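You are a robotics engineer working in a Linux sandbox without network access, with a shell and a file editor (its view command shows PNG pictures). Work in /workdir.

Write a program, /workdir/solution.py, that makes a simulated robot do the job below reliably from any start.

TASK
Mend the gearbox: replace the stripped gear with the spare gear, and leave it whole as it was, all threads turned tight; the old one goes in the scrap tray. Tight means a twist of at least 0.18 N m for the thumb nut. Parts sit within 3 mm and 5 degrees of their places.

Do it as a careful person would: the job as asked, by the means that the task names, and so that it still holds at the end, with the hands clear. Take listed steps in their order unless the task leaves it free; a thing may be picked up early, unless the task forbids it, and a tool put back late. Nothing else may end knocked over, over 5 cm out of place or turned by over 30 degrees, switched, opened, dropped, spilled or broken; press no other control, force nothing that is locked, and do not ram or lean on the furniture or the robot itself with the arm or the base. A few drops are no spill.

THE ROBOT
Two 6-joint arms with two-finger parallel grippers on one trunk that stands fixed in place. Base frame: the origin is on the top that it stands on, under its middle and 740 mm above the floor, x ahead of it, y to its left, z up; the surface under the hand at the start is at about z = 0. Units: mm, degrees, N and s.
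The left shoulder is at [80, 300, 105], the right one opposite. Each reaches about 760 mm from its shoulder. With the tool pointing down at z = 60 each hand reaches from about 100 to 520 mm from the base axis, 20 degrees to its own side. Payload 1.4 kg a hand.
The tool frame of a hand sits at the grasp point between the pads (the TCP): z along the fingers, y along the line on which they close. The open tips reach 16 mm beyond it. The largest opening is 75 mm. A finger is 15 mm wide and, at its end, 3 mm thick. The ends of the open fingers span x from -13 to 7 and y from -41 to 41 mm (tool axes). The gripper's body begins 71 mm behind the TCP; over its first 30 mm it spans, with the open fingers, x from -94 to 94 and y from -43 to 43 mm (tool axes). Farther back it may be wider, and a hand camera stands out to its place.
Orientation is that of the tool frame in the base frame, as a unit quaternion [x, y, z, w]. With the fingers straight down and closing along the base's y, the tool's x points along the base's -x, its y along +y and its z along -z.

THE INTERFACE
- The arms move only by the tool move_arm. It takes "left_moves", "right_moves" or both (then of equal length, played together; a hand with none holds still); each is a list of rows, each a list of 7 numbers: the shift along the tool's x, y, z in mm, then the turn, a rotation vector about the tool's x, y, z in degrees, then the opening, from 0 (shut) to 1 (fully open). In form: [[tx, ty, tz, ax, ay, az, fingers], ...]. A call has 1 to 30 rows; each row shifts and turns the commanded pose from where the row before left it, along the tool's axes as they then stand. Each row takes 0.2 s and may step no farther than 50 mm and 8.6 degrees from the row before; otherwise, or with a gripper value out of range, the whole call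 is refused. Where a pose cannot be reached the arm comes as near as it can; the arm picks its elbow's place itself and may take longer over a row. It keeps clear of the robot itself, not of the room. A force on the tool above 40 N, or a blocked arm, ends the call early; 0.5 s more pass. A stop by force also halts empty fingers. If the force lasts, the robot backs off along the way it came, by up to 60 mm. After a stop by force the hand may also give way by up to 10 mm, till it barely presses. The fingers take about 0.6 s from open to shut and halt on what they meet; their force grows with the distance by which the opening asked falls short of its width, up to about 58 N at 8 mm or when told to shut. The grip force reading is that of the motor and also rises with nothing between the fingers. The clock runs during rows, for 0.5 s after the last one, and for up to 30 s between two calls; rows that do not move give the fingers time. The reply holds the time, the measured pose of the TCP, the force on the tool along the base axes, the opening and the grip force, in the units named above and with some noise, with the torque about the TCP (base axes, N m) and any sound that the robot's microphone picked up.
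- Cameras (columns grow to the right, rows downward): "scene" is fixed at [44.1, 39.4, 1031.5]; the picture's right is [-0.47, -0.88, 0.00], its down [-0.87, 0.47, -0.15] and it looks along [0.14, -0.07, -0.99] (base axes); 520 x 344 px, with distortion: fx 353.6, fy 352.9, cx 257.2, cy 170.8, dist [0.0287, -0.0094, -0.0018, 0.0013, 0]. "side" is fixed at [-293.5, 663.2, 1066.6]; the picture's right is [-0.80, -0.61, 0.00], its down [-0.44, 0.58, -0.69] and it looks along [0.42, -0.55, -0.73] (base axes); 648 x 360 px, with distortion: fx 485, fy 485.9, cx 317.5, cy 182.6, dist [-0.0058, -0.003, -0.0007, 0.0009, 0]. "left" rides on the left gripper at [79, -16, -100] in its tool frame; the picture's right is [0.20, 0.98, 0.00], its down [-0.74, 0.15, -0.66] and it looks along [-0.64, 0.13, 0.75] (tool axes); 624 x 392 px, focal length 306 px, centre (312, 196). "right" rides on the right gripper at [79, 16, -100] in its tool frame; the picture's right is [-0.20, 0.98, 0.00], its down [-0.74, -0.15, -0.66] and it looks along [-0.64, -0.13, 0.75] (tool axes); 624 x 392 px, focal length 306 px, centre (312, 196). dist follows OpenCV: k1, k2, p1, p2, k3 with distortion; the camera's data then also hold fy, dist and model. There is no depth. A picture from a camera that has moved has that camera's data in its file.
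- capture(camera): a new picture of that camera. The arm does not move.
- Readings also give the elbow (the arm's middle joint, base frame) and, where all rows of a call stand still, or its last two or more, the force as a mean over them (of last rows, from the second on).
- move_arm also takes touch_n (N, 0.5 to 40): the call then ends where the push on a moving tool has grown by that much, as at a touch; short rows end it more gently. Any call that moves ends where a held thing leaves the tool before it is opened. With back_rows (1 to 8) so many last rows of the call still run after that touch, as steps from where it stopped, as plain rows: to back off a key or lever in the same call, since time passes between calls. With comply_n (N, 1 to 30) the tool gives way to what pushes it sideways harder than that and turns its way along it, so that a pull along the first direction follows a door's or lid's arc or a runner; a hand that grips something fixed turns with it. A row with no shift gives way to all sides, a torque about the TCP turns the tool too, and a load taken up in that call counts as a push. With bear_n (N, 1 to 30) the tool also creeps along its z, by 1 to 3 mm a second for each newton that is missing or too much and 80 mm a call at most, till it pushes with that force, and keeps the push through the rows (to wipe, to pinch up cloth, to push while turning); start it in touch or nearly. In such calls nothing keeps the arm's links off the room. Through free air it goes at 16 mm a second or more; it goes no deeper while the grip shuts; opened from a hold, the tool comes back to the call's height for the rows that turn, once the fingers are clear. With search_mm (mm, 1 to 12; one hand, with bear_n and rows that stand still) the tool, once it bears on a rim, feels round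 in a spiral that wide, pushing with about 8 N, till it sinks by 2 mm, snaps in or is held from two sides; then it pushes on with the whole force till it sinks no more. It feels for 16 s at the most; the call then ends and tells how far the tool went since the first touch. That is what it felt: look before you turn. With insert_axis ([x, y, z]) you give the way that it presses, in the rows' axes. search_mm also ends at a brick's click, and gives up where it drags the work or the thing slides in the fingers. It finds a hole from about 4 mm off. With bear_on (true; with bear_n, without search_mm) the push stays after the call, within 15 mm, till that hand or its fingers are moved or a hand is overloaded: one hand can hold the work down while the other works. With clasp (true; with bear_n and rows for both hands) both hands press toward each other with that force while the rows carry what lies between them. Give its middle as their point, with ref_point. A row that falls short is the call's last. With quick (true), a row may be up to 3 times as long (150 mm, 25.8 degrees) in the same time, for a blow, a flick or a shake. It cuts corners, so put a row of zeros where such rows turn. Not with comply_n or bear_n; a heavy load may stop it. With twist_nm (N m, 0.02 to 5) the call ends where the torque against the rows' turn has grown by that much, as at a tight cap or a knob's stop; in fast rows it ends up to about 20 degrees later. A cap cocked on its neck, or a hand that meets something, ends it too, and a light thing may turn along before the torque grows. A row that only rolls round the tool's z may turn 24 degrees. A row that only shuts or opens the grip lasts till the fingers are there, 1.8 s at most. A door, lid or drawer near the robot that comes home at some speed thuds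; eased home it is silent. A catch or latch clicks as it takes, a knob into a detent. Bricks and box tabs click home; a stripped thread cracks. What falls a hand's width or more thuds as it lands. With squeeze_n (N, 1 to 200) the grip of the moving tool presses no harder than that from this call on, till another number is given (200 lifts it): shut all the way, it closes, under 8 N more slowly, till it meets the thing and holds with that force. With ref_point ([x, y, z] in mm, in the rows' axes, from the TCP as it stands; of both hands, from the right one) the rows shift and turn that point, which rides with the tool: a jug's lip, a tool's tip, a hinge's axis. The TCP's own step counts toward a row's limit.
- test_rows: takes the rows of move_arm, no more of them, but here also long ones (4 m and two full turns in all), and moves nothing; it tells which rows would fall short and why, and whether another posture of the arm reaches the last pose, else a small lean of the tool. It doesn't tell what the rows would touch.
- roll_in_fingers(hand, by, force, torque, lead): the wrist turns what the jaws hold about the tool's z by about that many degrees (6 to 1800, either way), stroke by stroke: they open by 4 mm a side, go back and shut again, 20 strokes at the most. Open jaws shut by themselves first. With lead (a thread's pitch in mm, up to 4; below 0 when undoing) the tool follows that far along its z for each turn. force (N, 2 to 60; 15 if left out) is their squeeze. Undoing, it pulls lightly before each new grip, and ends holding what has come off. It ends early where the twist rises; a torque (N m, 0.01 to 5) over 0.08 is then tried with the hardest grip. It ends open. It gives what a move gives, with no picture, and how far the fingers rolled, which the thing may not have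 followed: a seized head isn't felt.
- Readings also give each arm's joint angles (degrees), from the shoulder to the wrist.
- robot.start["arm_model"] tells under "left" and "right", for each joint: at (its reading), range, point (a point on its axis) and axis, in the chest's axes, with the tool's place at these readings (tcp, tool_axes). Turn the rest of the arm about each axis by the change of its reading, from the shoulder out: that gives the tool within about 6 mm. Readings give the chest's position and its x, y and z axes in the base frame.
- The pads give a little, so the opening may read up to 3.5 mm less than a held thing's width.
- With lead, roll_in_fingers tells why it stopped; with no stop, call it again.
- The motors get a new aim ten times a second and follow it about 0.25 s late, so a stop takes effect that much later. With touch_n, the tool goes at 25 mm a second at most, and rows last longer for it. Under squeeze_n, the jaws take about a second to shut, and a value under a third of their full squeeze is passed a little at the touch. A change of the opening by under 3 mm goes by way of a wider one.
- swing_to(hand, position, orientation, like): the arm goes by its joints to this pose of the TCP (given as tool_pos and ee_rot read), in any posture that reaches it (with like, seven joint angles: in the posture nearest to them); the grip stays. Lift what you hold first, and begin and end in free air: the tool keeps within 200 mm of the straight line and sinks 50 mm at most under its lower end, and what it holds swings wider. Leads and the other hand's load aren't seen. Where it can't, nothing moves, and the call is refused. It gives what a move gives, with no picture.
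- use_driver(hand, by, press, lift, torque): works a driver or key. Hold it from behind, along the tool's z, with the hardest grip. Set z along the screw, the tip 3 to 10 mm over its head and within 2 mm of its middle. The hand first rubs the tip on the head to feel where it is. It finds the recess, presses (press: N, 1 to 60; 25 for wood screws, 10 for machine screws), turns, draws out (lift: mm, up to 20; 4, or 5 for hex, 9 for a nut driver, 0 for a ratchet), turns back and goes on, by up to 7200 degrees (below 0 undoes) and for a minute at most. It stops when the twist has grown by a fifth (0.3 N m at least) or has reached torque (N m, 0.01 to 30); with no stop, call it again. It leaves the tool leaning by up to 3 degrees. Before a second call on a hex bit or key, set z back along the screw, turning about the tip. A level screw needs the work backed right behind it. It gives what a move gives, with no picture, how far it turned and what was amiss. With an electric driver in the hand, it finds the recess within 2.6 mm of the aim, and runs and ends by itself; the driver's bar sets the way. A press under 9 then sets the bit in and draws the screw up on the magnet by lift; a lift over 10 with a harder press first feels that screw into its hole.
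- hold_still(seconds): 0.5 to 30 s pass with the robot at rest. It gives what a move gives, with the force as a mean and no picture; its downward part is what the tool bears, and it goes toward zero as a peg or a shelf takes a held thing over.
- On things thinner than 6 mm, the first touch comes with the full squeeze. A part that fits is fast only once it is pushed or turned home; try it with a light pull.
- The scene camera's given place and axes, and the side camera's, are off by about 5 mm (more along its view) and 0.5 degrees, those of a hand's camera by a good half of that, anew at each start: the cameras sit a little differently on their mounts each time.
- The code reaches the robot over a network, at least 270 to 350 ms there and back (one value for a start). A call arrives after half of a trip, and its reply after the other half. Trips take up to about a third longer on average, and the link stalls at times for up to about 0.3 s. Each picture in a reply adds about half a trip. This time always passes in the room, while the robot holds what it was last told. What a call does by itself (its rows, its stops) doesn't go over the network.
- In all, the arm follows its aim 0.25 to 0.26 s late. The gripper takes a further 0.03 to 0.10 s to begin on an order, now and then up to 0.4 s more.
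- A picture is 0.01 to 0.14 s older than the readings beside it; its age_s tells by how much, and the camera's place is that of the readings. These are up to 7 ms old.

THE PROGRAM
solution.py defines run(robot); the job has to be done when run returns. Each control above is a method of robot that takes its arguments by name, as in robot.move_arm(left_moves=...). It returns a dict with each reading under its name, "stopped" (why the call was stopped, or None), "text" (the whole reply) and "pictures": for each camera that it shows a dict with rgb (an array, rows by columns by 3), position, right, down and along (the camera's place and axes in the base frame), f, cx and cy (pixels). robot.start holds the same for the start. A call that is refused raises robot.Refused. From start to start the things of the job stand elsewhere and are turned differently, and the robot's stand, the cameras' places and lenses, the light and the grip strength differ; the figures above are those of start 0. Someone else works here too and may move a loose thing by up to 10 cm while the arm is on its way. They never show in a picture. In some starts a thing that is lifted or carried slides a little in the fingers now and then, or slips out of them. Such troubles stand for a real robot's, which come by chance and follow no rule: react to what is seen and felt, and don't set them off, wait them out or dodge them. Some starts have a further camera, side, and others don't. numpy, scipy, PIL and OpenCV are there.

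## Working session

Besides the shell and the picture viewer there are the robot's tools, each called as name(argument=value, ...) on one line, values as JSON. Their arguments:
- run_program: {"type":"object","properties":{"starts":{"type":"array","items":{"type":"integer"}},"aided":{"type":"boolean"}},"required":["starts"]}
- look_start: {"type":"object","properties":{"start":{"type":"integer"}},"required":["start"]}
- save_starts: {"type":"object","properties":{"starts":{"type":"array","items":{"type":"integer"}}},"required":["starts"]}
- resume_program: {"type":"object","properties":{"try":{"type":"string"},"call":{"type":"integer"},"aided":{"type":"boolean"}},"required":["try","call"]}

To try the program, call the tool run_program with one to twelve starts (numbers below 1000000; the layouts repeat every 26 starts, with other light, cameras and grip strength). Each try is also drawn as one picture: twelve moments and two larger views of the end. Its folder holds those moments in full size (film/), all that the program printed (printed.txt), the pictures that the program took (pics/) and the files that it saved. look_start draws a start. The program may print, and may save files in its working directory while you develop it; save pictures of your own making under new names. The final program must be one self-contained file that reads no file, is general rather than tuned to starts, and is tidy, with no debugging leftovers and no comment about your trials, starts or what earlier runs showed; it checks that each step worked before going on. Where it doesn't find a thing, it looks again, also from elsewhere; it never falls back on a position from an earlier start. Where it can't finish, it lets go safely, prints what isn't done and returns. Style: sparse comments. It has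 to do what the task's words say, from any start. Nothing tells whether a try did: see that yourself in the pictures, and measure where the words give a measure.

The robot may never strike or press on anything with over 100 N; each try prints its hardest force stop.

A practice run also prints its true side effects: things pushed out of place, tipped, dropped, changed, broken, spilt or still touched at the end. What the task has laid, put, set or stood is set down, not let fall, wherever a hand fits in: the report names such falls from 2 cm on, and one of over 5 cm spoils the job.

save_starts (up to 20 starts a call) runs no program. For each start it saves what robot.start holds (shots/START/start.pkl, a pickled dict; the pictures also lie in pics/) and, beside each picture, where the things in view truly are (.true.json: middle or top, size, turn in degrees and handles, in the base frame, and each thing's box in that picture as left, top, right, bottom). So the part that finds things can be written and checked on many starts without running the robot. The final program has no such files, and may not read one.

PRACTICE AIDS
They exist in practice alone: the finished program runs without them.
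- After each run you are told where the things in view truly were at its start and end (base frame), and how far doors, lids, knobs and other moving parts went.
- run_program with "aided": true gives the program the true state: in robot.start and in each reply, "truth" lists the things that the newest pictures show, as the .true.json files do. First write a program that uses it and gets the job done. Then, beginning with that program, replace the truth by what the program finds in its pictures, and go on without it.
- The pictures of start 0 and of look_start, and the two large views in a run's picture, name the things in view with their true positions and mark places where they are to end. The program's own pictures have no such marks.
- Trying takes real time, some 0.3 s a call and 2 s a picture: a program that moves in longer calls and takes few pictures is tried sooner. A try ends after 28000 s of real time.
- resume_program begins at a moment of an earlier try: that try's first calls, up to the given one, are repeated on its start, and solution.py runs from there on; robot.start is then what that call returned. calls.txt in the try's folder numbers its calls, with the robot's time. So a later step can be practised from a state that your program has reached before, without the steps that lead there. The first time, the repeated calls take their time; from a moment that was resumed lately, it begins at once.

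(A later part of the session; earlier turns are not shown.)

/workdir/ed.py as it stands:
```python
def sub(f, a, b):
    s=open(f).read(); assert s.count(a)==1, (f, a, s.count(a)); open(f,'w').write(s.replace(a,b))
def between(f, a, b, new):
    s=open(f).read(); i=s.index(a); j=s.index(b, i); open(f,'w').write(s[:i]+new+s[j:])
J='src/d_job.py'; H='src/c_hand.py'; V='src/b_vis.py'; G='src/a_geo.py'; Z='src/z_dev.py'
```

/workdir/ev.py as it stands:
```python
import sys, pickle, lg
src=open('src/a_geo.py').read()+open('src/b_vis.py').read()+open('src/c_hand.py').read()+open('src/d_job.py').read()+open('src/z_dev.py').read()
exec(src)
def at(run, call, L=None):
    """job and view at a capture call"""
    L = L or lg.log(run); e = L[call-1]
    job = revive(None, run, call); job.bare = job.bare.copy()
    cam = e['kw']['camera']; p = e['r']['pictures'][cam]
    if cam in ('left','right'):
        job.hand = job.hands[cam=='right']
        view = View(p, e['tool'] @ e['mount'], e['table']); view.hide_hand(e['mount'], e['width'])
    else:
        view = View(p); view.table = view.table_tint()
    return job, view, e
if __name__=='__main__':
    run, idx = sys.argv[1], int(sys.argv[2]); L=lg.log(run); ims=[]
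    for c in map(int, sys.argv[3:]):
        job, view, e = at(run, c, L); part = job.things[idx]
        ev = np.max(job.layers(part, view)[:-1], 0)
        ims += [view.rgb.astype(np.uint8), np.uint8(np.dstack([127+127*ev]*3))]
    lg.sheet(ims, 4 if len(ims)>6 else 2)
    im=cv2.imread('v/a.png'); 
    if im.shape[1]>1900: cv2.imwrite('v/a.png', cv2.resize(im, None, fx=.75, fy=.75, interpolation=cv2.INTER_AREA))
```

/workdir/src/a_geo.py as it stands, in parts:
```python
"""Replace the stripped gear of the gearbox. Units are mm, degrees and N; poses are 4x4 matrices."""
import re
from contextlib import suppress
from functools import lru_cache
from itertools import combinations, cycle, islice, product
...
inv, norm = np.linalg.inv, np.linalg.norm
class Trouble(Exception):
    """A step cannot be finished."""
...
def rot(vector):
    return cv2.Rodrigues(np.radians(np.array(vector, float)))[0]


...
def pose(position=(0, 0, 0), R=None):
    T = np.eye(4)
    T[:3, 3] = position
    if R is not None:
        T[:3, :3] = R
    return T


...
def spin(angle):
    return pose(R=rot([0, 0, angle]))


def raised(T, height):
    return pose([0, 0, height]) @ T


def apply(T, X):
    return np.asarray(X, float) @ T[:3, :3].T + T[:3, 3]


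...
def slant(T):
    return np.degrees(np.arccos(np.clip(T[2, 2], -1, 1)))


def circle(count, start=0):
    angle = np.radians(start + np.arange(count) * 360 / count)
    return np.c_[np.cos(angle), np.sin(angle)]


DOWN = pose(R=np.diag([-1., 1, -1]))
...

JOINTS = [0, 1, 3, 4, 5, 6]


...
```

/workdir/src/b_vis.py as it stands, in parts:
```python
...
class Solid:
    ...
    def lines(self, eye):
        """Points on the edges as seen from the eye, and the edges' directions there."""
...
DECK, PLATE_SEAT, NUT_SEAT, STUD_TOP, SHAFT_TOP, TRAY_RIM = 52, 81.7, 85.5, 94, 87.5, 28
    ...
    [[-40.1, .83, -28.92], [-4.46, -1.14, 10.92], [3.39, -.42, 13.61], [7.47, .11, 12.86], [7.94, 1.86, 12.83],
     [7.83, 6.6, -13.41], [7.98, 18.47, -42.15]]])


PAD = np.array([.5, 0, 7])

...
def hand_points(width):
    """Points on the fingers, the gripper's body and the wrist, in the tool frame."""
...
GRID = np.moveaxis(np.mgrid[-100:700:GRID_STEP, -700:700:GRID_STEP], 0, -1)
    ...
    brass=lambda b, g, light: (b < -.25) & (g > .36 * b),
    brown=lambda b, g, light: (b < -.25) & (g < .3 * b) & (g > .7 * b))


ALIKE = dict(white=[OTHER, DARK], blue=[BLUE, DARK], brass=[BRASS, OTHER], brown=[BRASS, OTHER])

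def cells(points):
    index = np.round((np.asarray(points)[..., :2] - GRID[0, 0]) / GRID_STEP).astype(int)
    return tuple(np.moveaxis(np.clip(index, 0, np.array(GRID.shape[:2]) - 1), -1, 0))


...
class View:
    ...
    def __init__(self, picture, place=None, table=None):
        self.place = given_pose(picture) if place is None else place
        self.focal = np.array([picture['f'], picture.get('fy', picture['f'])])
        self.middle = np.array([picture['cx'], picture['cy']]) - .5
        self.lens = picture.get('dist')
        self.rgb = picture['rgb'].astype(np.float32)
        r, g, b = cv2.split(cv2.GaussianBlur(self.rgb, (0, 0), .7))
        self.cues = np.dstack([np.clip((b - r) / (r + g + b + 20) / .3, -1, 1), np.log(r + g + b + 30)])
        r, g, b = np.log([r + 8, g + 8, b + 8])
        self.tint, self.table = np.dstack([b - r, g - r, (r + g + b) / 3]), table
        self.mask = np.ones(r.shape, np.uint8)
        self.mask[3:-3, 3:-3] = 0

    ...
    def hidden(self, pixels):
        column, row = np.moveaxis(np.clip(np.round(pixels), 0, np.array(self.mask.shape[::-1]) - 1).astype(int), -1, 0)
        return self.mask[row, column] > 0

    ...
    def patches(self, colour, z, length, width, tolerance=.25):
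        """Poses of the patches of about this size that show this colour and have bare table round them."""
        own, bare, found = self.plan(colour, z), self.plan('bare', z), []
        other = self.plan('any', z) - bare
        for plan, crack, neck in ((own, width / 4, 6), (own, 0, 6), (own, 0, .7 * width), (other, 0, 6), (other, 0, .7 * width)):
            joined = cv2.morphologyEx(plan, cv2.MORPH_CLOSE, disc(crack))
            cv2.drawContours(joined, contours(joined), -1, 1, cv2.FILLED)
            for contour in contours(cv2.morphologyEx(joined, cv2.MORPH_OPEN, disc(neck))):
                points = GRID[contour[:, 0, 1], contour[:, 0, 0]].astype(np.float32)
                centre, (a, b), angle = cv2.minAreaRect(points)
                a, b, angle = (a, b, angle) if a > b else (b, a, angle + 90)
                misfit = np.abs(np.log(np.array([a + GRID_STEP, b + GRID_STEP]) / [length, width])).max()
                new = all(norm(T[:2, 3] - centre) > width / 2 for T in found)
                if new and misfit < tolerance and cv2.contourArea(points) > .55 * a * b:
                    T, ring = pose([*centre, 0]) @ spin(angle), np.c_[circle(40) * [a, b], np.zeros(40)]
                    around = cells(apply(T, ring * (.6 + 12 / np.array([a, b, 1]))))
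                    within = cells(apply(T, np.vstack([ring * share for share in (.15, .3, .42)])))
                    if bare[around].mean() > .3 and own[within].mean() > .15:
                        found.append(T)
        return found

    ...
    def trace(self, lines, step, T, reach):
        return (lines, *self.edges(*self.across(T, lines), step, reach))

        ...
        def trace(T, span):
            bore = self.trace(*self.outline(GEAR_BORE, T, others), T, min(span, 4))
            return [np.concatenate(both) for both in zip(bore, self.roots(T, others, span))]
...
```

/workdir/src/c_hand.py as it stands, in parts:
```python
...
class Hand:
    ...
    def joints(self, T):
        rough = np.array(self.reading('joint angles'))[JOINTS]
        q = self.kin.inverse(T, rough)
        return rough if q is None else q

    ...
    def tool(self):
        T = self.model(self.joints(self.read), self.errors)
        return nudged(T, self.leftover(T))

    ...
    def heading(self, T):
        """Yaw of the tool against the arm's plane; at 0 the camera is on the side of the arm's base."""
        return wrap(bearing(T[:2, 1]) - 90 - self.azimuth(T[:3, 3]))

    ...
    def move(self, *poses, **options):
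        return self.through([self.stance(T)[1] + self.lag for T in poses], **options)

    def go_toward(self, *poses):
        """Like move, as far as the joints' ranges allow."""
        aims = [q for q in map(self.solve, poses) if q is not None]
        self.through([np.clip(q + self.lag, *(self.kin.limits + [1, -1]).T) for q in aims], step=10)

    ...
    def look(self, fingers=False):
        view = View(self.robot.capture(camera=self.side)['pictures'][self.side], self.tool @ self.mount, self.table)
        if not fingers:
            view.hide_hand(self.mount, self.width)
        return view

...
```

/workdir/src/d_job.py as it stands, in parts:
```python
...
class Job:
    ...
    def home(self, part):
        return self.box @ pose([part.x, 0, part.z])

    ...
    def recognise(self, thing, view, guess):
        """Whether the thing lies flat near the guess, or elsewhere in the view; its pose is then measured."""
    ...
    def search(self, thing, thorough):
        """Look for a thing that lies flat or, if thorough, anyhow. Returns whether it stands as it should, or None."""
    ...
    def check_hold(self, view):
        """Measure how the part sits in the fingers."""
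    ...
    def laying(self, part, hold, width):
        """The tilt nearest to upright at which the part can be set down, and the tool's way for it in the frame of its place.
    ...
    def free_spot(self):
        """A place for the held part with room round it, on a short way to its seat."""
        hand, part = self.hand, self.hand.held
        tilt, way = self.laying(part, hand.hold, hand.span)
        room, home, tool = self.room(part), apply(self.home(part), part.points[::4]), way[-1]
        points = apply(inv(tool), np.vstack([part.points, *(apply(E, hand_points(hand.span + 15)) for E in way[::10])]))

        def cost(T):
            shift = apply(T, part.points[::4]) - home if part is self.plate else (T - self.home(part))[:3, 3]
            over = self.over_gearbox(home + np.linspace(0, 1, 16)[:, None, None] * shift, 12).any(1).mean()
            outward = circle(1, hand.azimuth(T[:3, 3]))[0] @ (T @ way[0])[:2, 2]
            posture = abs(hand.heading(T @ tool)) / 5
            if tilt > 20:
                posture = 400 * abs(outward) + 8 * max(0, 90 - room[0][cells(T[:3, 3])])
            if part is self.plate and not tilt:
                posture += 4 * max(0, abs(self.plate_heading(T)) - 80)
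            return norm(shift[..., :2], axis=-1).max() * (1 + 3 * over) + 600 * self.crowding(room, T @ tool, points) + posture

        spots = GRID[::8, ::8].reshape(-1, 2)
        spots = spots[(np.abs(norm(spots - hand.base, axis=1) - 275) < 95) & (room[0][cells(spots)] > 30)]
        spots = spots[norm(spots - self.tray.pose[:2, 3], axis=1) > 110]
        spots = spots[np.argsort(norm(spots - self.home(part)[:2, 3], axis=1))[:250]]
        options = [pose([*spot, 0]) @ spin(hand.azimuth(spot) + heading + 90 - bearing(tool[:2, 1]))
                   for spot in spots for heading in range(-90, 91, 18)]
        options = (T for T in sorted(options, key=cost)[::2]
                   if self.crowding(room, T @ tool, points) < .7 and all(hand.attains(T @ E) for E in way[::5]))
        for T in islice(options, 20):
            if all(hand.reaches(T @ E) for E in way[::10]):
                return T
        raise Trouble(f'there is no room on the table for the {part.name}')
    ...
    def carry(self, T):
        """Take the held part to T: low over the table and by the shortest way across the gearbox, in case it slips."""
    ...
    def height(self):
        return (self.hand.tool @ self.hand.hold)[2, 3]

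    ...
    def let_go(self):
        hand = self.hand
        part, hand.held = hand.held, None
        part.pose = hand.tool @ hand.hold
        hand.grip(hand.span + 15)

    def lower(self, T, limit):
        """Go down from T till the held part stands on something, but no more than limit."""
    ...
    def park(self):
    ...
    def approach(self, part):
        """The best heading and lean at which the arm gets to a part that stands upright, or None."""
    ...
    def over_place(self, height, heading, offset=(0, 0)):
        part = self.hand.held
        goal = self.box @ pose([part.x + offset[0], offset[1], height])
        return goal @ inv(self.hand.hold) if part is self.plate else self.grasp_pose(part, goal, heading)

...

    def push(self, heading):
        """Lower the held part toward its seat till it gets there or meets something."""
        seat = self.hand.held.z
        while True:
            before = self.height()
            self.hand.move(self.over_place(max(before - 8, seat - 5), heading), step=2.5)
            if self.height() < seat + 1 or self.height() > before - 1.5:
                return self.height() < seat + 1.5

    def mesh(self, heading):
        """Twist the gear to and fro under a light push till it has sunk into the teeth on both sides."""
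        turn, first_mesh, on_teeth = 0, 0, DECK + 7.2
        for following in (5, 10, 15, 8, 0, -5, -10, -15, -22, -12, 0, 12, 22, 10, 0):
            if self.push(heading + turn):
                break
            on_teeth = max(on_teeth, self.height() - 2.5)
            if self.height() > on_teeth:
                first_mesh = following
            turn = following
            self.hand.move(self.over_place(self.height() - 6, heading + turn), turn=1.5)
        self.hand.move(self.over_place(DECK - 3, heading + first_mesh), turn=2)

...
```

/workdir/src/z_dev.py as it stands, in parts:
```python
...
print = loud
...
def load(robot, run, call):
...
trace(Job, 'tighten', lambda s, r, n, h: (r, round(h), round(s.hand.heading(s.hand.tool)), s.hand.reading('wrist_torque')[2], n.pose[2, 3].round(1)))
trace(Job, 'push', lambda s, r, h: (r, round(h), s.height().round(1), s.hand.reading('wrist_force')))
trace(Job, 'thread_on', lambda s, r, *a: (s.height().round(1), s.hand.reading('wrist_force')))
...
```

```bash
cd /workdir; python - <<'E'
import glob,re,collections
rows=[]
for f in sorted(glob.glob('runs/03[3-7]*/trace.txt')):
    cur=None; last=None
    for l in open(f):
        m=re.search(r'(spare gear|stripped gear|thumb nut|bearing plate).*\(\[([-\d.]+), ([-\d.]+), ([-\d.]+)\], [-\d.]+, (\d+)\)\s*$', l)
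        if m:
            if cur and cur.get('done') and m[1]==cur['name']:
                cur['after']=int(m[5]); rows.append(cur); cur=None
            last=(m[1],int(m[5]))
        m=re.search(r'any_grasp w (\d+) lean (\d+) cam (\S+) heading (\S+)', l)
        if m: cur=dict(f=f[5:-10],name=last[0],before=last[1],w=int(m[1]),lean=int(m[2]),cam=m[3],call=l.split()[0])
        m=re.search(r'free_spot .*\] (\d+)', l)
        if m and cur: cur['tilt']=int(m[1])
        m=re.search(r'lower (\S+) .* (\d+)$', l)
        if m and cur and 'tilt' in cur: cur['done']=1; cur['low']=m[1]; cur['lean2']=m[2]
c=collections.Counter((r['name'],r['before']//20*20,r['w'],r['lean']//5*5,r['tilt']//5*5,r['after']//20*20) for r in rows if r['name']!='bearing plate' and r['before']>60)
for k,v in sorted(c.items()): print(k,v)
E
grep "any_grasp\|make_out\|free_spot\|any_shove\|close_on\|inverted\|lower" runs/037_start38/trace.txt | awk -F'[][ ]' '$2>=1340 && $2<1450' | cut -c1-190
```

```text
('spare gear', 80, 46, 20, 35, 0) 1
('spare gear', 80, 46, 35, 10, 0) 1
('spare gear', 80, 46, 40, 10, 0) 1
('spare gear', 140, 46, 40, 45, 0) 1
('spare gear', 180, 22, 30, 105, 180) 2
('spare gear', 180, 46, 0, 155, 180) 1
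('spare gear', 180, 46, 30, 100, 180) 1
('spare gear', 180, 46, 30, 105, 180) 30
('spare gear', 180, 46, 40, 90, 80) 1
('spare gear', 180, 46, 40, 95, 80) 3
('spare gear', 180, 46, 40, 95, 180) 2
('stripped gear', 80, 46, 25, 65, 0) 1
('stripped gear', 80, 46, 35, 10, 0) 1
('stripped gear', 80, 46, 35, 25, 0) 1
('stripped gear', 120, 46, 20, 55, 0) 1
('stripped gear', 140, 46, 30, 55, 0) 1
('stripped gear', 160, 22, 30, 100, 160) 1
('stripped gear', 160, 22, 30, 100, 180) 1
('stripped gear', 160, 22, 40, 95, 160) 2
('stripped gear', 180, 22, 40, 95, 160) 1
('stripped gear', 180, 46, 40, 95, 80) 2
('stripped gear', 180, 46, 40, 95, 180) 2
('thumb nut', 80, 25, 5, 45, 0) 1
('thumb nut', 80, 25, 10, 50, 0) 1
('thumb nut', 80, 25, 10, 55, 0) 2
('thumb nut', 80, 25, 15, 30, 0) 1
('thumb nut', 80, 25, 15, 35, 0) 1
('thumb nut', 80, 25, 15, 40, 0) 1
('thumb nut', 80, 25, 15, 50, 0) 1
('thumb nut', 80, 25, 15, 55, 0) 1
('thumb nut', 80, 25, 20, 30, 0) 1
('thumb nut', 80, 25, 35, 10, 0) 1
('thumb nut', 180, 14, 30, 105, 0) 1
('thumb nut', 180, 14, 30, 105, 80) 1
('thumb nut', 180, 25, 0, 155, 180) 1
('thumb nut', 180, 25, 10, 125, 180) 2
('thumb nut', 180, 25, 20, 115, 180) 1
('thumb nut', 180, 25, 30, 105, 0) 4
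('thumb nut', 180, 25, 30, 105, 80) 3
('thumb nut', 180, 25, 30, 110, 0) 6
[1341 2456s] inverted spare gear ([74.0, 66.0, 14.0], 70.0, 180)
[1342 2456s] any_grasp w 46 lean 40 cam 0.6 heading -87 [-0.  0. 13.] [66.14 41.78 88.27 68.01 52.78 60.86]
[1354 2477s] close_on spare gear 46.5 39.9 [ 8.79 -0.46 -1.14]
[1356 2479s] free_spot [ 316. -412.    0.] 96
[1365 2502s] lower 1.6 [0.9, -1.3, 2.0] [ 321.18 -398.29   31.52] 44
[1375 2524s] make_out spare gear True [ 326.7  -403.69] [ 322.26 -400.55   24.49] 94 ([324.0, -397.0, 24.0], 156.0, 90)
[1376 2524s] any_grasp w 46 lean 44 cam 0.7 heading 87 [-0.56  2.94 12.79] [  6.08  31.56 107.03  69.46 124.43 -52.65]
[1386 2541s] close_on spare gear 46.3 39.3 [ 5.99 -2.84 17.83]
[1388 2543s] free_spot [252. -76.   0.] 12
[1396 2562s] lower 2.5 [-0.5, -0.7, 1.7] [249.79 -74.6   22.18] 39
[1418 2594s] close_on spare gear 16.8 40.9 [ 0.98 -0.71 31.98]
```

```bash
cd /workdir; grep -n "== park" runs/037_start38/trace.txt | sed -n 8,12p; python - <<'E'
from ev import *
st=pickle.load(open('runs/037_start38/states.pkl','rb')); 
job=load(None,'037_start38',441 if 441 in st else max(s for s in st if s<=441)); part=job.spare; h=job.hand; h.reaches=lambda T: True
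room=job.room(part)[0]
im=cv2.applyColorMap(np.uint8(np.clip(room*1.7,0,255)),cv2.COLORMAP_JET)
im[room==0]=0
r=norm(GRID-h.base,axis=2); im[(np.abs(r-180)<1.5)|(np.abs(r-370)<1.5)]=255
for p in ([108,-124],[68,-93],[316,-412]): cv2.circle(im, tuple(map(int,cells(np.array(p))[::-1])),4,(255,255,255),-1)
cv2.imwrite('v/a.png', cv2.resize(im[::-1,::-1],None,fx=1.6,fy=1.6))
real_print(room[cells(np.array([108,-124]))], room[cells(np.array([316,-412]))], job.free_spot()[:2,3])
E
```

```text
284:[469 879s] == park
299:[496 927s] == park
316:[531 993s] == park
331:[558 1040s] == park
353:[592 1102s] == park
69.575195 107.1814 [ 124. -124.]
```

View /workdir/v/a.png

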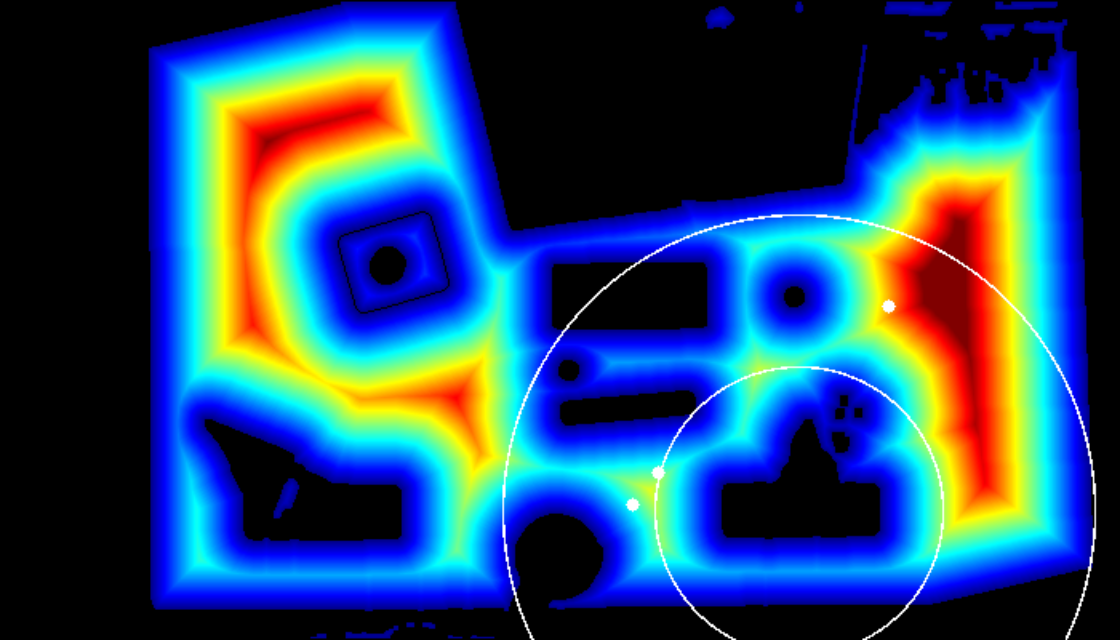

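```bash
cd /workdir; python - <<'E'
from ed import *
sub(J, """        points = apply(inv(tool), np.vstack([part.points, *(apply(E, hand_points(hand.span + 15)) for E in way[::10])]))

""", """        points = apply(inv(tool), np.vstack([part.points, *(apply(E, hand_points(hand.span + 15)) for E in way[::10])]))
        rolls = tilt > 20
        cramped = 8 * rolls * np.clip(80 + .4 * tilt - room[0], 0, None)

""")
sub(J, """            posture = abs(hand.heading(T @ tool)) / 5
            if tilt > 20:
                posture = 400 * abs(outward) + 8 * max(0, 90 - room[0][cells(T[:3, 3])])
""", """            posture = 400 * abs(outward) + cramped[cells(T[:3, 3])] if rolls else abs(hand.heading(T @ tool)) / 5
""")
sub(J, "spots[np.argsort(norm(spots - self.home(part)[:2, 3], axis=1))[:250]]", "spots[np.argsort(norm(spots - self.home(part)[:2, 3], axis=1) + cramped[cells(spots)])[:250]]")
E
awk -F'[][ ]' '$2>=1490 && $2<=1545' runs/037_start38/trace.txt | cut -c1-200 | grep -v sight; python - <<'E'
from ev import *
st=pickle.load(open('runs/037_start38/states.pkl','rb')); 
job=load(None,'037_start38',441); part=job.spare; h=job.hand; h.reaches=lambda T: True
real_print(job.free_spot()[:2,3])
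real_print([s for s in st if 1500<s<1545])
job=load(None,'037_start38',1534); h=job.hand; h.reaches=lambda T: True
real_print(h.tool, h.heading(h.tool), h.joints(h.read), h.kin.limits.T, slant(h.tool@DOWN))
h.follow=lambda *a,**k: real_print('follow')
try: job.park()
except Trouble: traceback.print_exc()
E
```

```text
[1490 2704s] settle 0.42 [ 0.03  0.56 -0.04 -0.2   0.12  0.02]
[1491 2705s] settle 0.57 [-0.    0.56 -0.01 -0.21  0.09 -0.01]
[1492 2707s] close_on bearing plate 27.6 40.8 [51.97  0.16 12.38]
[1493 2708s] == park
[1495 2708s] free_spot [ 188. -108.    0.] 90
[1502 2729s] lower 1.8 [-1.0, 0.6, 2.0] [ 206.34 -157.36   19.06] 15
[1504 2732s] == find bearing plate
[1506 2737s] measure bearing plate False 0.26 60 [ 0.45  2.66  5.19  0.02 -0.03  0.07] [ 187.97 -108.11    1.76] tilt 0.0 ([222.0, -194.0, 7.0], -70.0, 180)
[1512 2752s] measure bearing plate True 0.98 105 [ 0.04  0.3  -4.51 -3.18  0.86  0.29] [ 217.1  -187.23   12.16] tilt 171.3 ([222.0, -194.0, 7.0], -70.0, 180)
[1512 2752s] measure bearing plate True 0.83 116 [-1.17 -0.02 -2.42 -8.18 -0.18  0.02] [ 216.36 -186.23   14.54] tilt 179.4 ([222.0, -194.0, 7.0], -70.0, 180)
[1512 2752s] measure bearing plate True 1.00 135 [ 0.47 -1.25 -2.07 -0.06 -0.31 -0.52] [ 217.67 -186.24   16.63] tilt 179.5 ([222.0, -194.0, 7.0], -70.0, 180)
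[1512 2752s] make_out bearing plate True [ 219.14 -184.65] [ 221.37 -196.34   14.72] 180 ([222.0, -194.0, 7.0], -70.0, 180)
[1513 2752s] measure bearing plate True 0.60 142 [ 0.72  0.28  1.08  0.02  0.01 -0.05] [ 217.98 -186.9    13.9 ] tilt 0.0 ([222.0, -194.0, 7.0], -70.0, 180)
[1513 2752s] inverted bearing plate ([222.0, -194.0, 7.0], -70.0, 180)
[1513 2752s] == rescue bearing plate
[1514 2752s] any_grasp w 28 lean 40 cam 0.6 heading 65 [-31.15  -0.     1.9 ] [ 70.65  27.08 115.87  69.44 113.49 -31.73]
[1517 2764s] settle 1.25 [-0.02  0.63 -0.09 -0.22  0.12  0.04]
[1518 2764s] measure bearing plate True 0.97 122 [-1.66  0.74 -1.53  0.5   0.15 -0.12] [ 216.38 -184.95   18.16] tilt 179.0 ([222.0, -194.0, 7.0], -70.0, 180)
[1518 2764s] track True [ 220.12 -195.04   16.28] ([222.0, -194.0, 7.0], -70.0, 180)
[1519 2766s] settle 1.41 [ 0.    0.63 -0.21 -0.12  0.17  0.12]
[1520 2766s] measure bearing plate True 0.98 123 [-0.31 -0.08  0.18  0.42  0.05  0.03] [ 216.36 -184.63   17.98] tilt 178.6 ([222.0, -194.0, 7.0], -70.0, 180)
[1520 2766s] track True [ 220.1  -194.71   16.11] ([222.0, -194.0, 7.0], -70.0, 180)
[1522 2768s] settle 0.40 [-0.03  0.52 -0.2  -0.11  0.17  0.08]
[1525 2772s] settle 3.02 [-0.19  0.77  0.   -0.28  0.42  0.21]
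[1526 2773s] close_on bearing plate 27.6 40.2 [26.81 -1.17 26.86]
[1527 2775s] == park
[1529 2775s] free_spot [ 140. -108.    0.] 61
[1530 2783s] the right arm does not reach [ 136. -104.  113.]; trying again
[1530 2783s] == recover bearing plate
[1530 2783s] == park
[1532 2783s] free_spot [ 140. -108.    0.] 61
[1534 2793s] the right arm does not reach [ 136. -104.  113.]; trying again
[1534 2793s] == recover bearing plate
[1534 2793s] == park
[1536 2793s] free_spot [ 140. -108.    0.] 61
[1538 2804s] the right arm does not reach [ 136. -104.  113.]; trying again
[1538 2804s] == recover bearing plate
[1538 2804s] == park
[1540 2804s] free_spot [ 140. -108.    0.] 61
[1543 2810s] DROP bearing plate [ -21 -211  122] -> [  24 -185    7] 0
[1543 2810s] the bearing plate slipped out of the fingers; trying again
[1543 2810s] == recover bearing plate
[ 316. -428.]
[1504, 1513, 1527, 1530, 1534, 1538, 1543]
[[  0.11  -0.86  -0.5  126.09]
 [ -0.17  -0.51   0.84 -88.66]
 [ -0.98  -0.01  -0.2  143.24]
 [  0.     0.     0.     1.  ]] 48.10051832398972 [ 28.46 -20.05 137.88  69.47  10.76 -98.26] [[-148.  -88.    2.  -88.    2. -118.]
 [ 173.  118.  175.   88.  178.  118.]] 78.45414572816335
followTraceback (most recent call last):
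  File "<string>", line 726, in play
AttributeError: 'NoneType' object has no attribute 'move_arm'

During handling of the above exception, another exception occurred:

Traceback (most recent call last):
  File "<stdin>", line 9, in <module>
  File "<string>", line 1876, in g
  File "<string>", line 1402, in park
  File "<string>", line 752, in move
  File "<string>", line 749, in through
  File "<string>", line 727, in play
AttributeError: 'NoneType' object has no attribute 'Refused'
```

```bash
cd /workdir; python - <<'E'
from ed import *
between(J, "    def park(self):", "    def approach(self, part):", '''    def set_down(self, place):
        """Lower the held part onto this place. Returns whether it got down to the table."""
        hand, part = self.hand, self.hand.held
        tilt, way = self.laying(part, hand.hold, hand.span)
        self.carry(raised(place @ way[0], 34))
        if not tilt and self.check_hold(hand.look()):
            way = self.laying(part, hand.hold, hand.span)[1]
        if way[1:]:
            hand.move(*[raised(place @ E, 14) for E in way], step=12, turn=5)
            hand.hold = inv(way[-1])
        self.lower(raised(place @ way[-1], 14), 45)
        return hand.tool[2, 3] < way[-1][2, 3] + 10 + slant(way[-1] @ DOWN) / 8

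    def park(self):
        hand, part = self.hand, self.hand.held
        for _ in range(3):
            place = self.free_spot()
            with suppress(OutOfReach):
                if self.set_down(place):
                    break
            self.bare[norm(GRID - place[:2, 3], axis=2) < 40] = 0
        else:
            raise Trouble(f'the {part.name} could not be set down')
        self.let_go()
        back = hand.tool @ pose([0, 0, -20])
        hand.go_toward(back, raised(back, 15))
        if slant(part.pose) < 10:
            self.recognise(part, hand.look(), part.pose)

''')
E
awk 'length>120 {print FILENAME":"FNR": "$0}' src/[a-d]_*.py
```

```text
src/b_vis.py:54:         across = [(middle @ spin(angle) @ pose([x * a, 0, 0]), 2 * b) for x in (-.84, -.5, .5, .84) for angle in (0, 180)]
src/b_vis.py:55:         return across + [(T @ pose([0, b / 2, 0], rot([angle, 0, 0])), self.z1 - self.z0) for T, _ in across for angle in (-90, 90)]
src/b_vis.py:131:     fingers = [a + share * (b - a) for hull in hulls for a, b in combinations(hull, 2) for share in (0, .25, .5, .75, 1)]
src/b_vis.py:256:         for plan, crack, neck in ((own, width / 4, 6), (own, 0, 6), (own, 0, .7 * width), (other, 0, 6), (other, 0, .7 * width)):
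src/b_vis.py:308:         (x0, y0), (x1, y1) = np.clip([p.min(0), p.max(0) + 2], 0, np.array(self.mask.shape[::-1]) - [[1], [0]]).astype(int)
src/b_vis.py:314:         total = sum(layer[y0:, x0:][:len(labels), :labels.shape[1]][labels == label].sum() for label, layer in enumerate(layers, 1))
src/b_vis.py:379:         strength = norm(np.einsum('krac,a->krc', colours, wave), axis=2) / (norm(colours.mean((1, 2)), axis=1) + 20)[:, None]
src/b_vis.py:386:         keep = (depth > apply(T, lines[:, :3])[:, 2]) & ~self.hidden(P[:, len(radii) // 2 - 8::8, 2:-2][:, :4]).any((1, 2))
src/c_hand.py:187:         """Upright poses at travel height that lead round the arm's base from A to B; wide swings keep close to the base."""
src/d_job.py:32:         self.plate = Thing('bearing plate', plate_model, ('blue_and_brass', 3, 168, 31), (GEAR_SHAFT, PLATE_SEAT), 17.5, 20.5)
src/d_job.py:104:         return np.array([cv2.distanceTransform(np.uint8(relief <= max(z - 4, 0)), cv2.DIST_L2, 5) for z in LEVELS]) * GRID_STEP
src/d_job.py:223:         """Whether the plate is blue in its bushes' place, a nut's collar shows as a ring, or a gear's pinion as teeth."""
src/d_job.py:229:         return thing.model is gear_model and norm(np.fft.rfft(view.rings(thing.pose, (10, 11), top).mean(0))[13:16]) > 2.5
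src/d_job.py:237:         """Places, on the gearbox or on what was bare table, where the views show the part's colours and nothing known."""
src/d_job.py:245:                 sized = 4 * width < len(blob) * GRID_STEP ** 2 < 4 * length * width and np.ptp(blob, axis=0).max() < 2.5 * length
src/d_job.py:314:         for stand_aside in (self.stand_back, lambda: hand.travel(hand.upright(apply(self.box, [0, 0, TRAVEL_HEIGHT]), 0))):
src/d_job.py:330:         blocked = [r - 10 for r in np.arange(260, radius, 10) if not self.fits(room, hand.around(r, azimuth, heading), points)]
src/d_job.py:439:         """The tilt nearest to upright at which the part can be set down, and the tool's way for it in the frame of its place.
src/d_job.py:474:             return norm(shift[..., :2], axis=-1).max() * (1 + 3 * over) + 600 * self.crowding(room, T @ tool, points) + posture
src/d_job.py:509:             unreachable = not all(REST_RADIUS < norm(E[:2, 3] - hand.base) and abs(hand.heading(E)) < 112 for E in way[1:-1])
src/d_job.py:603:             match = self.measure(part, view, [4, 4, 3, .3, .3, 3], 14) or self.measure(part, view, [4, 4, 3, 6, 6, 3], 14)
src/d_job.py:627:                 cost = max(10, self.laying(part, hold, width)[0]) + lift ** 2 + abs(skew) + slant(T @ DOWN) / 8 - width / 2
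src/d_job.py:636:         """The tool's way for pushing a part out of a corner, and the opening; spread fingers keep the part between them."""
src/d_job.py:639:         leans = [np.eye(3)] + [rot([*(lean * axis), 0]) for lean in (20, 35) for axis in circle(8, bearing(self.box[:2, 0]))]
src/d_job.py:643:             freedom = [self.clearances(room, pose(distance * ahead), X).clip(0, 30).mean() for distance in (0, 25, 50, 70)]
src/d_job.py:649:             stances = [(turn, 0) for turn in range(0, 360, 30)] + [(turn, .4 * part.patch[3]) for turn in (0, 180) if not aside]
src/d_job.py:657:         options = (option[1:] for option in sorted(options, key=lambda option: option[0]) if all(map(hand.attains, option[1])))
src/d_job.py:972:         steps += [(self.remove, self.plate, 'lift off the bearing plate'), (self.scrap, self.old, 'scrap the stripped gear'),
src/d_job.py:973:                   (self.install, self.spare, 'fit the spare gear'), (self.install, self.plate, 'put the bearing plate back')]
```

```bash
cd /workdir; for s in 434 430 435 438 432; do echo $s; grep "push\|thread_on" runs/038_start$s/trace.txt | cut -c1-100 | head -14; done
```

```text
434
[292 540s] thread_on 80.4 [1.5, -0.9, -0.1]
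[295 545s] push False -20 66.0 [2.6, -0.8, 3.2]
[297 547s] push False -15 65.6 [1.0, -1.5, 3.8]
[299 550s] push False -10 65.2 [1.0, -1.5, 3.7]
[301 553s] push False -5 65.0 [1.3, -1.2, 2.4]
[303 556s] push False -12 63.6 [7.5, -1.4, 5.4]
[305 560s] push False -20 62.6 [2.1, -1.2, 4.5]
[307 562s] push False -25 61.9 [3.8, -1.1, 4.7]
[309 565s] push False -30 61.5 [4.5, -0.7, 4.2]
[311 568s] push False -35 60.7 [4.0, -2.7, 5.1]
[314 572s] push False -42 57.7 [2.7, -1.2, 4.9]
[316 576s] push False -32 57.3 [0.5, -0.8, 3.9]
[318 580s] push False -20 55.6 [-0.6, 0.5, 2.3]
[320 584s] push True -8 52.6 [1.0, -1.1, 4.4]
430
[244 458s] thread_on 82.5 [-3.2, 1.6, -1.8]
[249 464s] push False -22 63.1 [4.0, -1.6, 4.4]
[251 467s] push False -17 62.7 [0.6, -0.4, 3.8]
[253 470s] push False -12 62.5 [-0.7, 0.2, 2.4]
[255 473s] push False -7 59.6 [3.0, -1.7, 5.0]
[257 476s] push False -14 58.6 [0.7, 0.0, 2.8]
[259 479s] push True -22 52.8 [2.7, -1.0, 4.2]
[297 527s] thread_on 89.3 [1.9, -1.6, 0.7]
[298 528s] push True -22 81.5 [-4.3, 2.7, -1.8]
[335 571s] thread_on 92.5 [5.9, -4.4, 2.0]
[435 738s] thread_on 92.4 [6.9, -2.7, 2.1]
435
[240 464s] thread_on 83.4 [0.3, -0.9, 0.5]
[246 472s] push False -13 60.1 [1.2, 0.7, 5.1]
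[248 475s] push False -8 59.3 [-0.4, -0.3, 4.3]
[250 478s] push False -3 58.6 [1.1, -0.2, 4.2]
[252 480s] push False 2 57.8 [-0.1, 0.6, 3.9]
[254 484s] push False -5 55.3 [-2.3, -0.7, 1.7]
[256 487s] push True -13 52.3 [3.6, 0.6, 5.5]
[286 528s] thread_on 90.8 [2.0, 0.4, 0.3]
[287 529s] push True -13 82.6 [-4.6, -1.4, -2.2]
[321 570s] thread_on 91.5 [0.4, 0.5, 1.0]
[423 744s] thread_on 92.1 [0.8, 0.4, 0.6]
438
[255 476s] thread_on 82.8 [0.9, -0.9, 1.2]
[259 483s] push False -19 59.3 [3.2, -1.9, 4.1]
[261 485s] push False -14 58.8 [1.1, -1.3, 4.2]
[263 488s] push False -9 56.3 [1.4, -2.0, 3.9]
[265 491s] push True -4 52.2 [1.3, -1.3, 4.1]
[333 584s] thread_on 89.7 [0.2, -0.6, -0.1]
[334 586s] push True -19 81.4 [4.9, -2.7, 3.5]
[378 636s] thread_on 91.2 [3.4, -3.9, 1.3]
[483 810s] thread_on 91.3 [2.4, -0.8, 1.5]
432
[319 546s] thread_on 82.7 [-1.5, 1.6, -0.3]
[324 553s] push False -2 59.7 [3.1, -2.6, 5.2]
[326 556s] push False 3 58.9 [2.0, -2.2, 5.2]
[328 559s] push False 8 58.4 [2.3, -0.6, 3.7]
[330 562s] push True 13 52.4 [0.4, -0.9, 3.7]
[367 607s] thread_on 90.1 [0.5, -1.5, 1.2]
[369 610s] push True -2 81.2 [2.2, -1.6, 3.4]
[409 654s] thread_on 92.0 [1.0, 0.1, -0.5]
[509 820s] thread_on 90.5 [6.4, -3.1, 0.4]
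```

```bash
cd /workdir; for s in 037_start17 037_start35; do echo $s; grep "push\|thread_on" runs/$s/trace.txt | cut -c1-100 | head -16; done; python - <<'E'
import glob,re
for f in sorted(glob.glob('runs/03[5-8]*/trace.txt')):
    hs=[];on=False
    for l in open(f):
        if '== install spare' in l: hs=[];on=True
        if '== install bearing' in l: on=False
        m=re.search(r'push (\w+) (\S+) (\S+)',l)
        if m and on: hs.append(m[3])
    print(f[5:-10],' '.join(hs))
E
```

```text
037_start17
[435 818s] thread_on 83.4 [1.5, 1.3, 1.4]
[440 825s] push False 29 60.0 [3.1, 0.6, 4.0]
[442 827s] push False 34 58.9 [0.9, 1.7, 2.8]
[444 830s] push False 39 57.8 [-1.5, -0.4, 3.6]
[446 833s] push True 44 52.4 [-0.3, -0.1, 5.7]
[615 1103s] thread_on 91.6 [3.2, -0.1, 1.4]
037_start35
[344 625s] thread_on 82.5 [-1.2, 1.0, 0.0]
[348 631s] push False -2 66.6 [3.3, -3.1, 6.1]
[350 634s] push False 3 66.4 [2.0, 0.0, 2.9]
[352 636s] push False 8 66.0 [0.6, 0.0, 3.2]
[354 639s] push False 13 65.7 [1.9, -1.6, 5.5]
[356 642s] push False 6 64.7 [0.5, 0.1, 3.8]
[358 645s] push False -2 64.0 [0.7, -0.2, 2.9]
[360 648s] push False -7 63.1 [1.4, -0.8, 3.8]
[362 651s] push False -12 62.8 [4.2, -2.3, 5.3]
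[364 653s] push False -17 61.9 [2.0, -0.9, 4.5]
[366 656s] push False -24 61.0 [2.3, -1.8, 5.6]
[368 660s] push False -14 60.9 [1.8, -1.4, 4.1]
[370 663s] push False -2 60.6 [0.3, -0.2, 3.0]
[372 667s] push False 10 60.0 [0.3, -1.3, 4.7]
[374 670s] push False 20 59.2 [1.6, -0.3, 3.0]
[376 674s] push True 8 53.0 [3.7, -2.8, 4.5]
035_start13 58.9 58.5 57.1 53.2
035_start14 53.0
035_start15 71.1 71.1 70.5 70.2 69.8 68.8 68.4 68.3 68.0 67.5 67.0 66.4 65.6 64.8 62.3
035_start18 64.8 64.4 64.2 63.9 63.4 60.6 59.3 57.8 57.0 52.8
035_start19 59.9 59.4 58.8 57.5 52.6
035_start20 59.7 52.7
035_start22 56.1 55.6 55.4 54.6 52.8
035_start27 
036_start11 
036_start12 59.5 52.5
036_start16 63.2 62.8 62.6 62.3 60.0 58.5 56.6 53.2
036_start17 
036_start22 58.5 58.5 57.9 57.4 53.2
036_start23 60.9 61.0 60.9 59.7 54.9 53.0
036_start24 57.9 57.4 53.7 53.5 52.9
036_start25 60.6 60.6 53.0
036_start27 
036_start8 55.1 52.4
037_start17 60.0 58.9 57.8 52.4
037_start21 
037_start29 52.8
037_start30 52.2
037_start31 62.8 62.2 61.8 61.4 60.3 59.2 56.7 54.1 53.0
037_start33 68.7 68.2 67.3 66.5 66.0 65.5 64.8 63.8 62.4 61.2 61.2 60.6 60.0 59.8 53.3
037_start34 60.8 60.7 53.4
037_start35 66.6 66.4 66.0 65.7 64.7 64.0 63.1 62.8 61.9 61.0 60.9 60.6 60.0 59.2 53.0
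037_start38 52.7
037_start41 60.0 59.9 58.2 52.0
038_start430 63.1 62.7 62.5 59.6 58.6 52.8
038_start431 52.5
038_start432 59.7 58.9 58.4 52.4
038_start433 60.2 60.2 60.2 57.8 56.7 52.6
038_start434 66.0 65.6 65.2 65.0 63.6 62.6 61.9 61.5 60.7 57.7 57.3 55.6 52.6
038_start435 60.1 59.3 58.6 57.8 55.3 52.3
038_start436 52.9
038_start437 60.5 60.0 58.9 57.4 52.8
038_start438 59.3 58.8 56.3 52.2
038_start439 61.9 61.7 61.5 60.9 60.8 52.7
038_start440 59.8 59.3 58.8 58.3 57.5 52.9
038_start441 62.9 62.4 62.2 61.0 60.5 52.9
```

```bash
cd /workdir; python - <<'E'
from ed import *
sub(J, """    def push(self, heading):""", """    def push(self, heading, depth=8):""")
sub(J, "self.over_place(max(before - 8, seat - 5), heading), step=2.5)", "self.over_place(max(before - depth, seat - 5), heading), step=2.5)")
sub(J, """            if self.push(heading + turn):
                break
            on_teeth = max(on_teeth, self.height() - 2.5)
""", """            if self.push(heading + turn) or self.height() > DECK + 11 and self.push(heading + turn, depth=18):
                break
            on_teeth = max(on_teeth, min(self.height(), DECK + 11) - 2.5)
""")
sub('src/z_dev.py', "trace(Job, 'push', lambda s, r, h: (r, round(h),", "trace(Job, 'push', lambda s, r, h, depth=8: (r, round(h), depth,")

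# ---- tidy: vision
sub(V, """        across = [(middle @ spin(angle) @ pose([x * a, 0, 0]), 2 * b) for x in (-.84, -.5, .5, .84) for angle in (0, 180)]
        return across + [(T @ pose([0, b / 2, 0], rot([angle, 0, 0])), self.z1 - self.z0) for T, _ in across for angle in (-90, 90)]
""", """        across = [middle @ spin(angle) @ pose([x * a, 0, 0]) for x in (-.84, -.5, .5, .84) for angle in (0, 180)]
        flat = [T @ pose([0, b / 2, 0], rot([angle, 0, 0])) for T in across for angle in (-90, 90)]
        return [(T, 2 * b) for T in across] + [(T, self.z1 - self.z0) for T in flat]
""")
sub(V, """    fingers = [a + share * (b - a) for hull in hulls for a, b in combinations(hull, 2) for share in (0, .25, .5, .75, 1)]
""", """    fingers = np.vstack([np.linspace(a, b, 5) for hull in hulls for a, b in combinations(hull, 2)])
""")
sub(V, """        other = self.plan('any', z) - bare
        for plan, crack, neck in ((own, width / 4, 6), (own, 0, 6), (own, 0, .7 * width), (other, 0, 6), (other, 0, .7 * width)):
""", """        other = self.plan('any', z) - bare
        for plan, crack, neck in [(own, width / 4, 6), *product((own, other), [0], (6, .7 * width))]:
""")
sub(V, """        (x0, y0), (x1, y1) = np.clip([p.min(0), p.max(0) + 2], 0, np.array(self.mask.shape[::-1]) - [[1], [0]]).astype(int)
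""", """        (x0, y0), (x1, y1) = np.clip([p.min(0), p.max(0) + 2], 0, self.size - [[1], [0]]).astype(int)
""")
sub(V, """        total = sum(layer[y0:, x0:][:len(labels), :labels.shape[1]][labels == label].sum() for label, layer in enumerate(layers, 1))
""", """        window = np.s_[y0:y0 + labels.shape[0], x0:x0 + labels.shape[1]]
        total = sum(layer[window][labels == label].sum() for label, layer in enumerate(layers, 1))
""")
sub(V, """        self.mask = np.ones(r.shape, np.uint8)
""", """        self.size, self.mask = np.array(r.shape[::-1]), np.ones(r.shape, np.uint8)
""")
sub(V, "np.clip(np.round(pixels), 0, np.array(self.mask.shape[::-1]) - 1)", "np.clip(np.round(pixels), 0, self.size - 1)")
sub(V, """        strength = norm(np.einsum('krac,a->krc', colours, wave), axis=2) / (norm(colours.mean((1, 2)), axis=1) + 20)[:, None]
""", """        brightness = norm(colours.mean((1, 2)), axis=1) + 20
        strength = norm(np.einsum('krac,a->krc', colours, wave), axis=2) / brightness[:, None]
""")
sub(V, """        keep = (depth > apply(T, lines[:, :3])[:, 2]) & ~self.hidden(P[:, len(radii) // 2 - 8::8, 2:-2][:, :4]).any((1, 2))
""", """        covered = self.hidden(P[:, len(radii) // 2 - 8::8, 2:-2][:, :4]).any((1, 2))
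        keep = (depth > apply(T, lines[:, :3])[:, 2]) & ~covered
""")
sub(V, "sample, " if False else "    brown=lambda b, g, light: (b < -.25) & (g < .3 * b) & (g > .7 * b))\n\n\nALIKE", "    brown=lambda b, g, light: (b < -.25) & (g < .3 * b) & (g > .7 * b))\nALIKE")
sub(V, "[7.83, 6.6, -13.41], [7.98, 18.47, -42.15]]])\n\n\nPAD", "[7.83, 6.6, -13.41], [7.98, 18.47, -42.15]]])\nPAD")
sub(H, '''"""Upright poses at travel height that lead round the arm's base from A to B; wide swings keep close to the base."""''',
 '''"""Upright poses at travel height that lead round the arm's base from A to B; wide swings keep close in."""''')

# ---- tidy: job
sub(G, "import re\nfrom contextlib", "import re\nfrom collections import namedtuple\nfrom contextlib")
sub(G, """JOINTS = [0, 1, 3, 4, 5, 6]
""", """def cheapest(options):
    \"\"\"What follows the cost in each option, the lowest cost first.\"\"\"
    return [option[1:] for option in sorted(options, key=lambda option: option[0])]


JOINTS = [0, 1, 3, 4, 5, 6]  # the third reading is of a joint that is locked
""")
E
python - <<'E'
import pickle
s=pickle.load(open('/workdir/shots/0/start.pkl','rb')); print(s['arm_model']['left']['range'], s['arm_model']['left']['at'])
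E
grep -n "patch" src/d_job.py src/z_dev.py
```

```text
[[-148.0, 173.0], [-88.0, 118.0], [0.0, 0.0], [2.0, 175.0], [-88.0, 88.0], [2.0, 178.0], [-118.0, 118.0]] [0.39, 25.78, 0.0, 76.54, 79.02, 89.82, 0.47]
src/d_job.py:10:    """From above it is a patch of some colour and size at a height. The fingers take it by a width at a height."""
src/d_job.py:12:    def __init__(self, name, model, patch, place=None, width=None, grip=None):
src/d_job.py:13:        self.name, self.model, self.patch, self.width, self.grip = name, model, patch, width, grip
src/d_job.py:17:        self.colours = [{BLUE: 'blue', BRASS: 'brass'}.get(solid.stuff, patch[0]) for solid in self.solids]
src/d_job.py:109:        for patch in view.patches('blue_and_brass', 55, 186, 80, .6 if close else .25):
src/d_job.py:111:                    for T in (patch, patch @ spin(180))]
src/d_job.py:119:        """Where patches in the views suggest that the thing lies, the likeliest places first."""
src/d_job.py:120:        found, known = [], [(t.solids, t.pose) for t in self.loose(thing) if t.patch == thing.patch]
src/d_job.py:123:            for T in view.patches(*thing.patch):
src/d_job.py:124:                pixel = view.pixels(inv(view.place), raised(T, thing.patch[1])[None, :3, 3])
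src/d_job.py:156:            self.bare |= norm(GRID - thing.pose[:2, 3], axis=2) < .75 * thing.patch[2] + 10
src/d_job.py:238:        places, (length, width) = [], part.patch[2:]
src/d_job.py:270:        votes = sum(sample(cv2.blur(np.max(own[:-1], 0), (part.patch[3],) * 2), view.pixels(inv(view.place), X))
src/d_job.py:649:            stances = [(turn, 0) for turn in range(0, 360, 30)] + [(turn, .4 * part.patch[3]) for turn in (0, 180) if not aside]
src/z_dev.py:59:    for p, d in zip(job.things, st['parts']): p.__dict__.update({k: v for k, v in d.items() if k not in ('patch', 'width', 'grip')})
```

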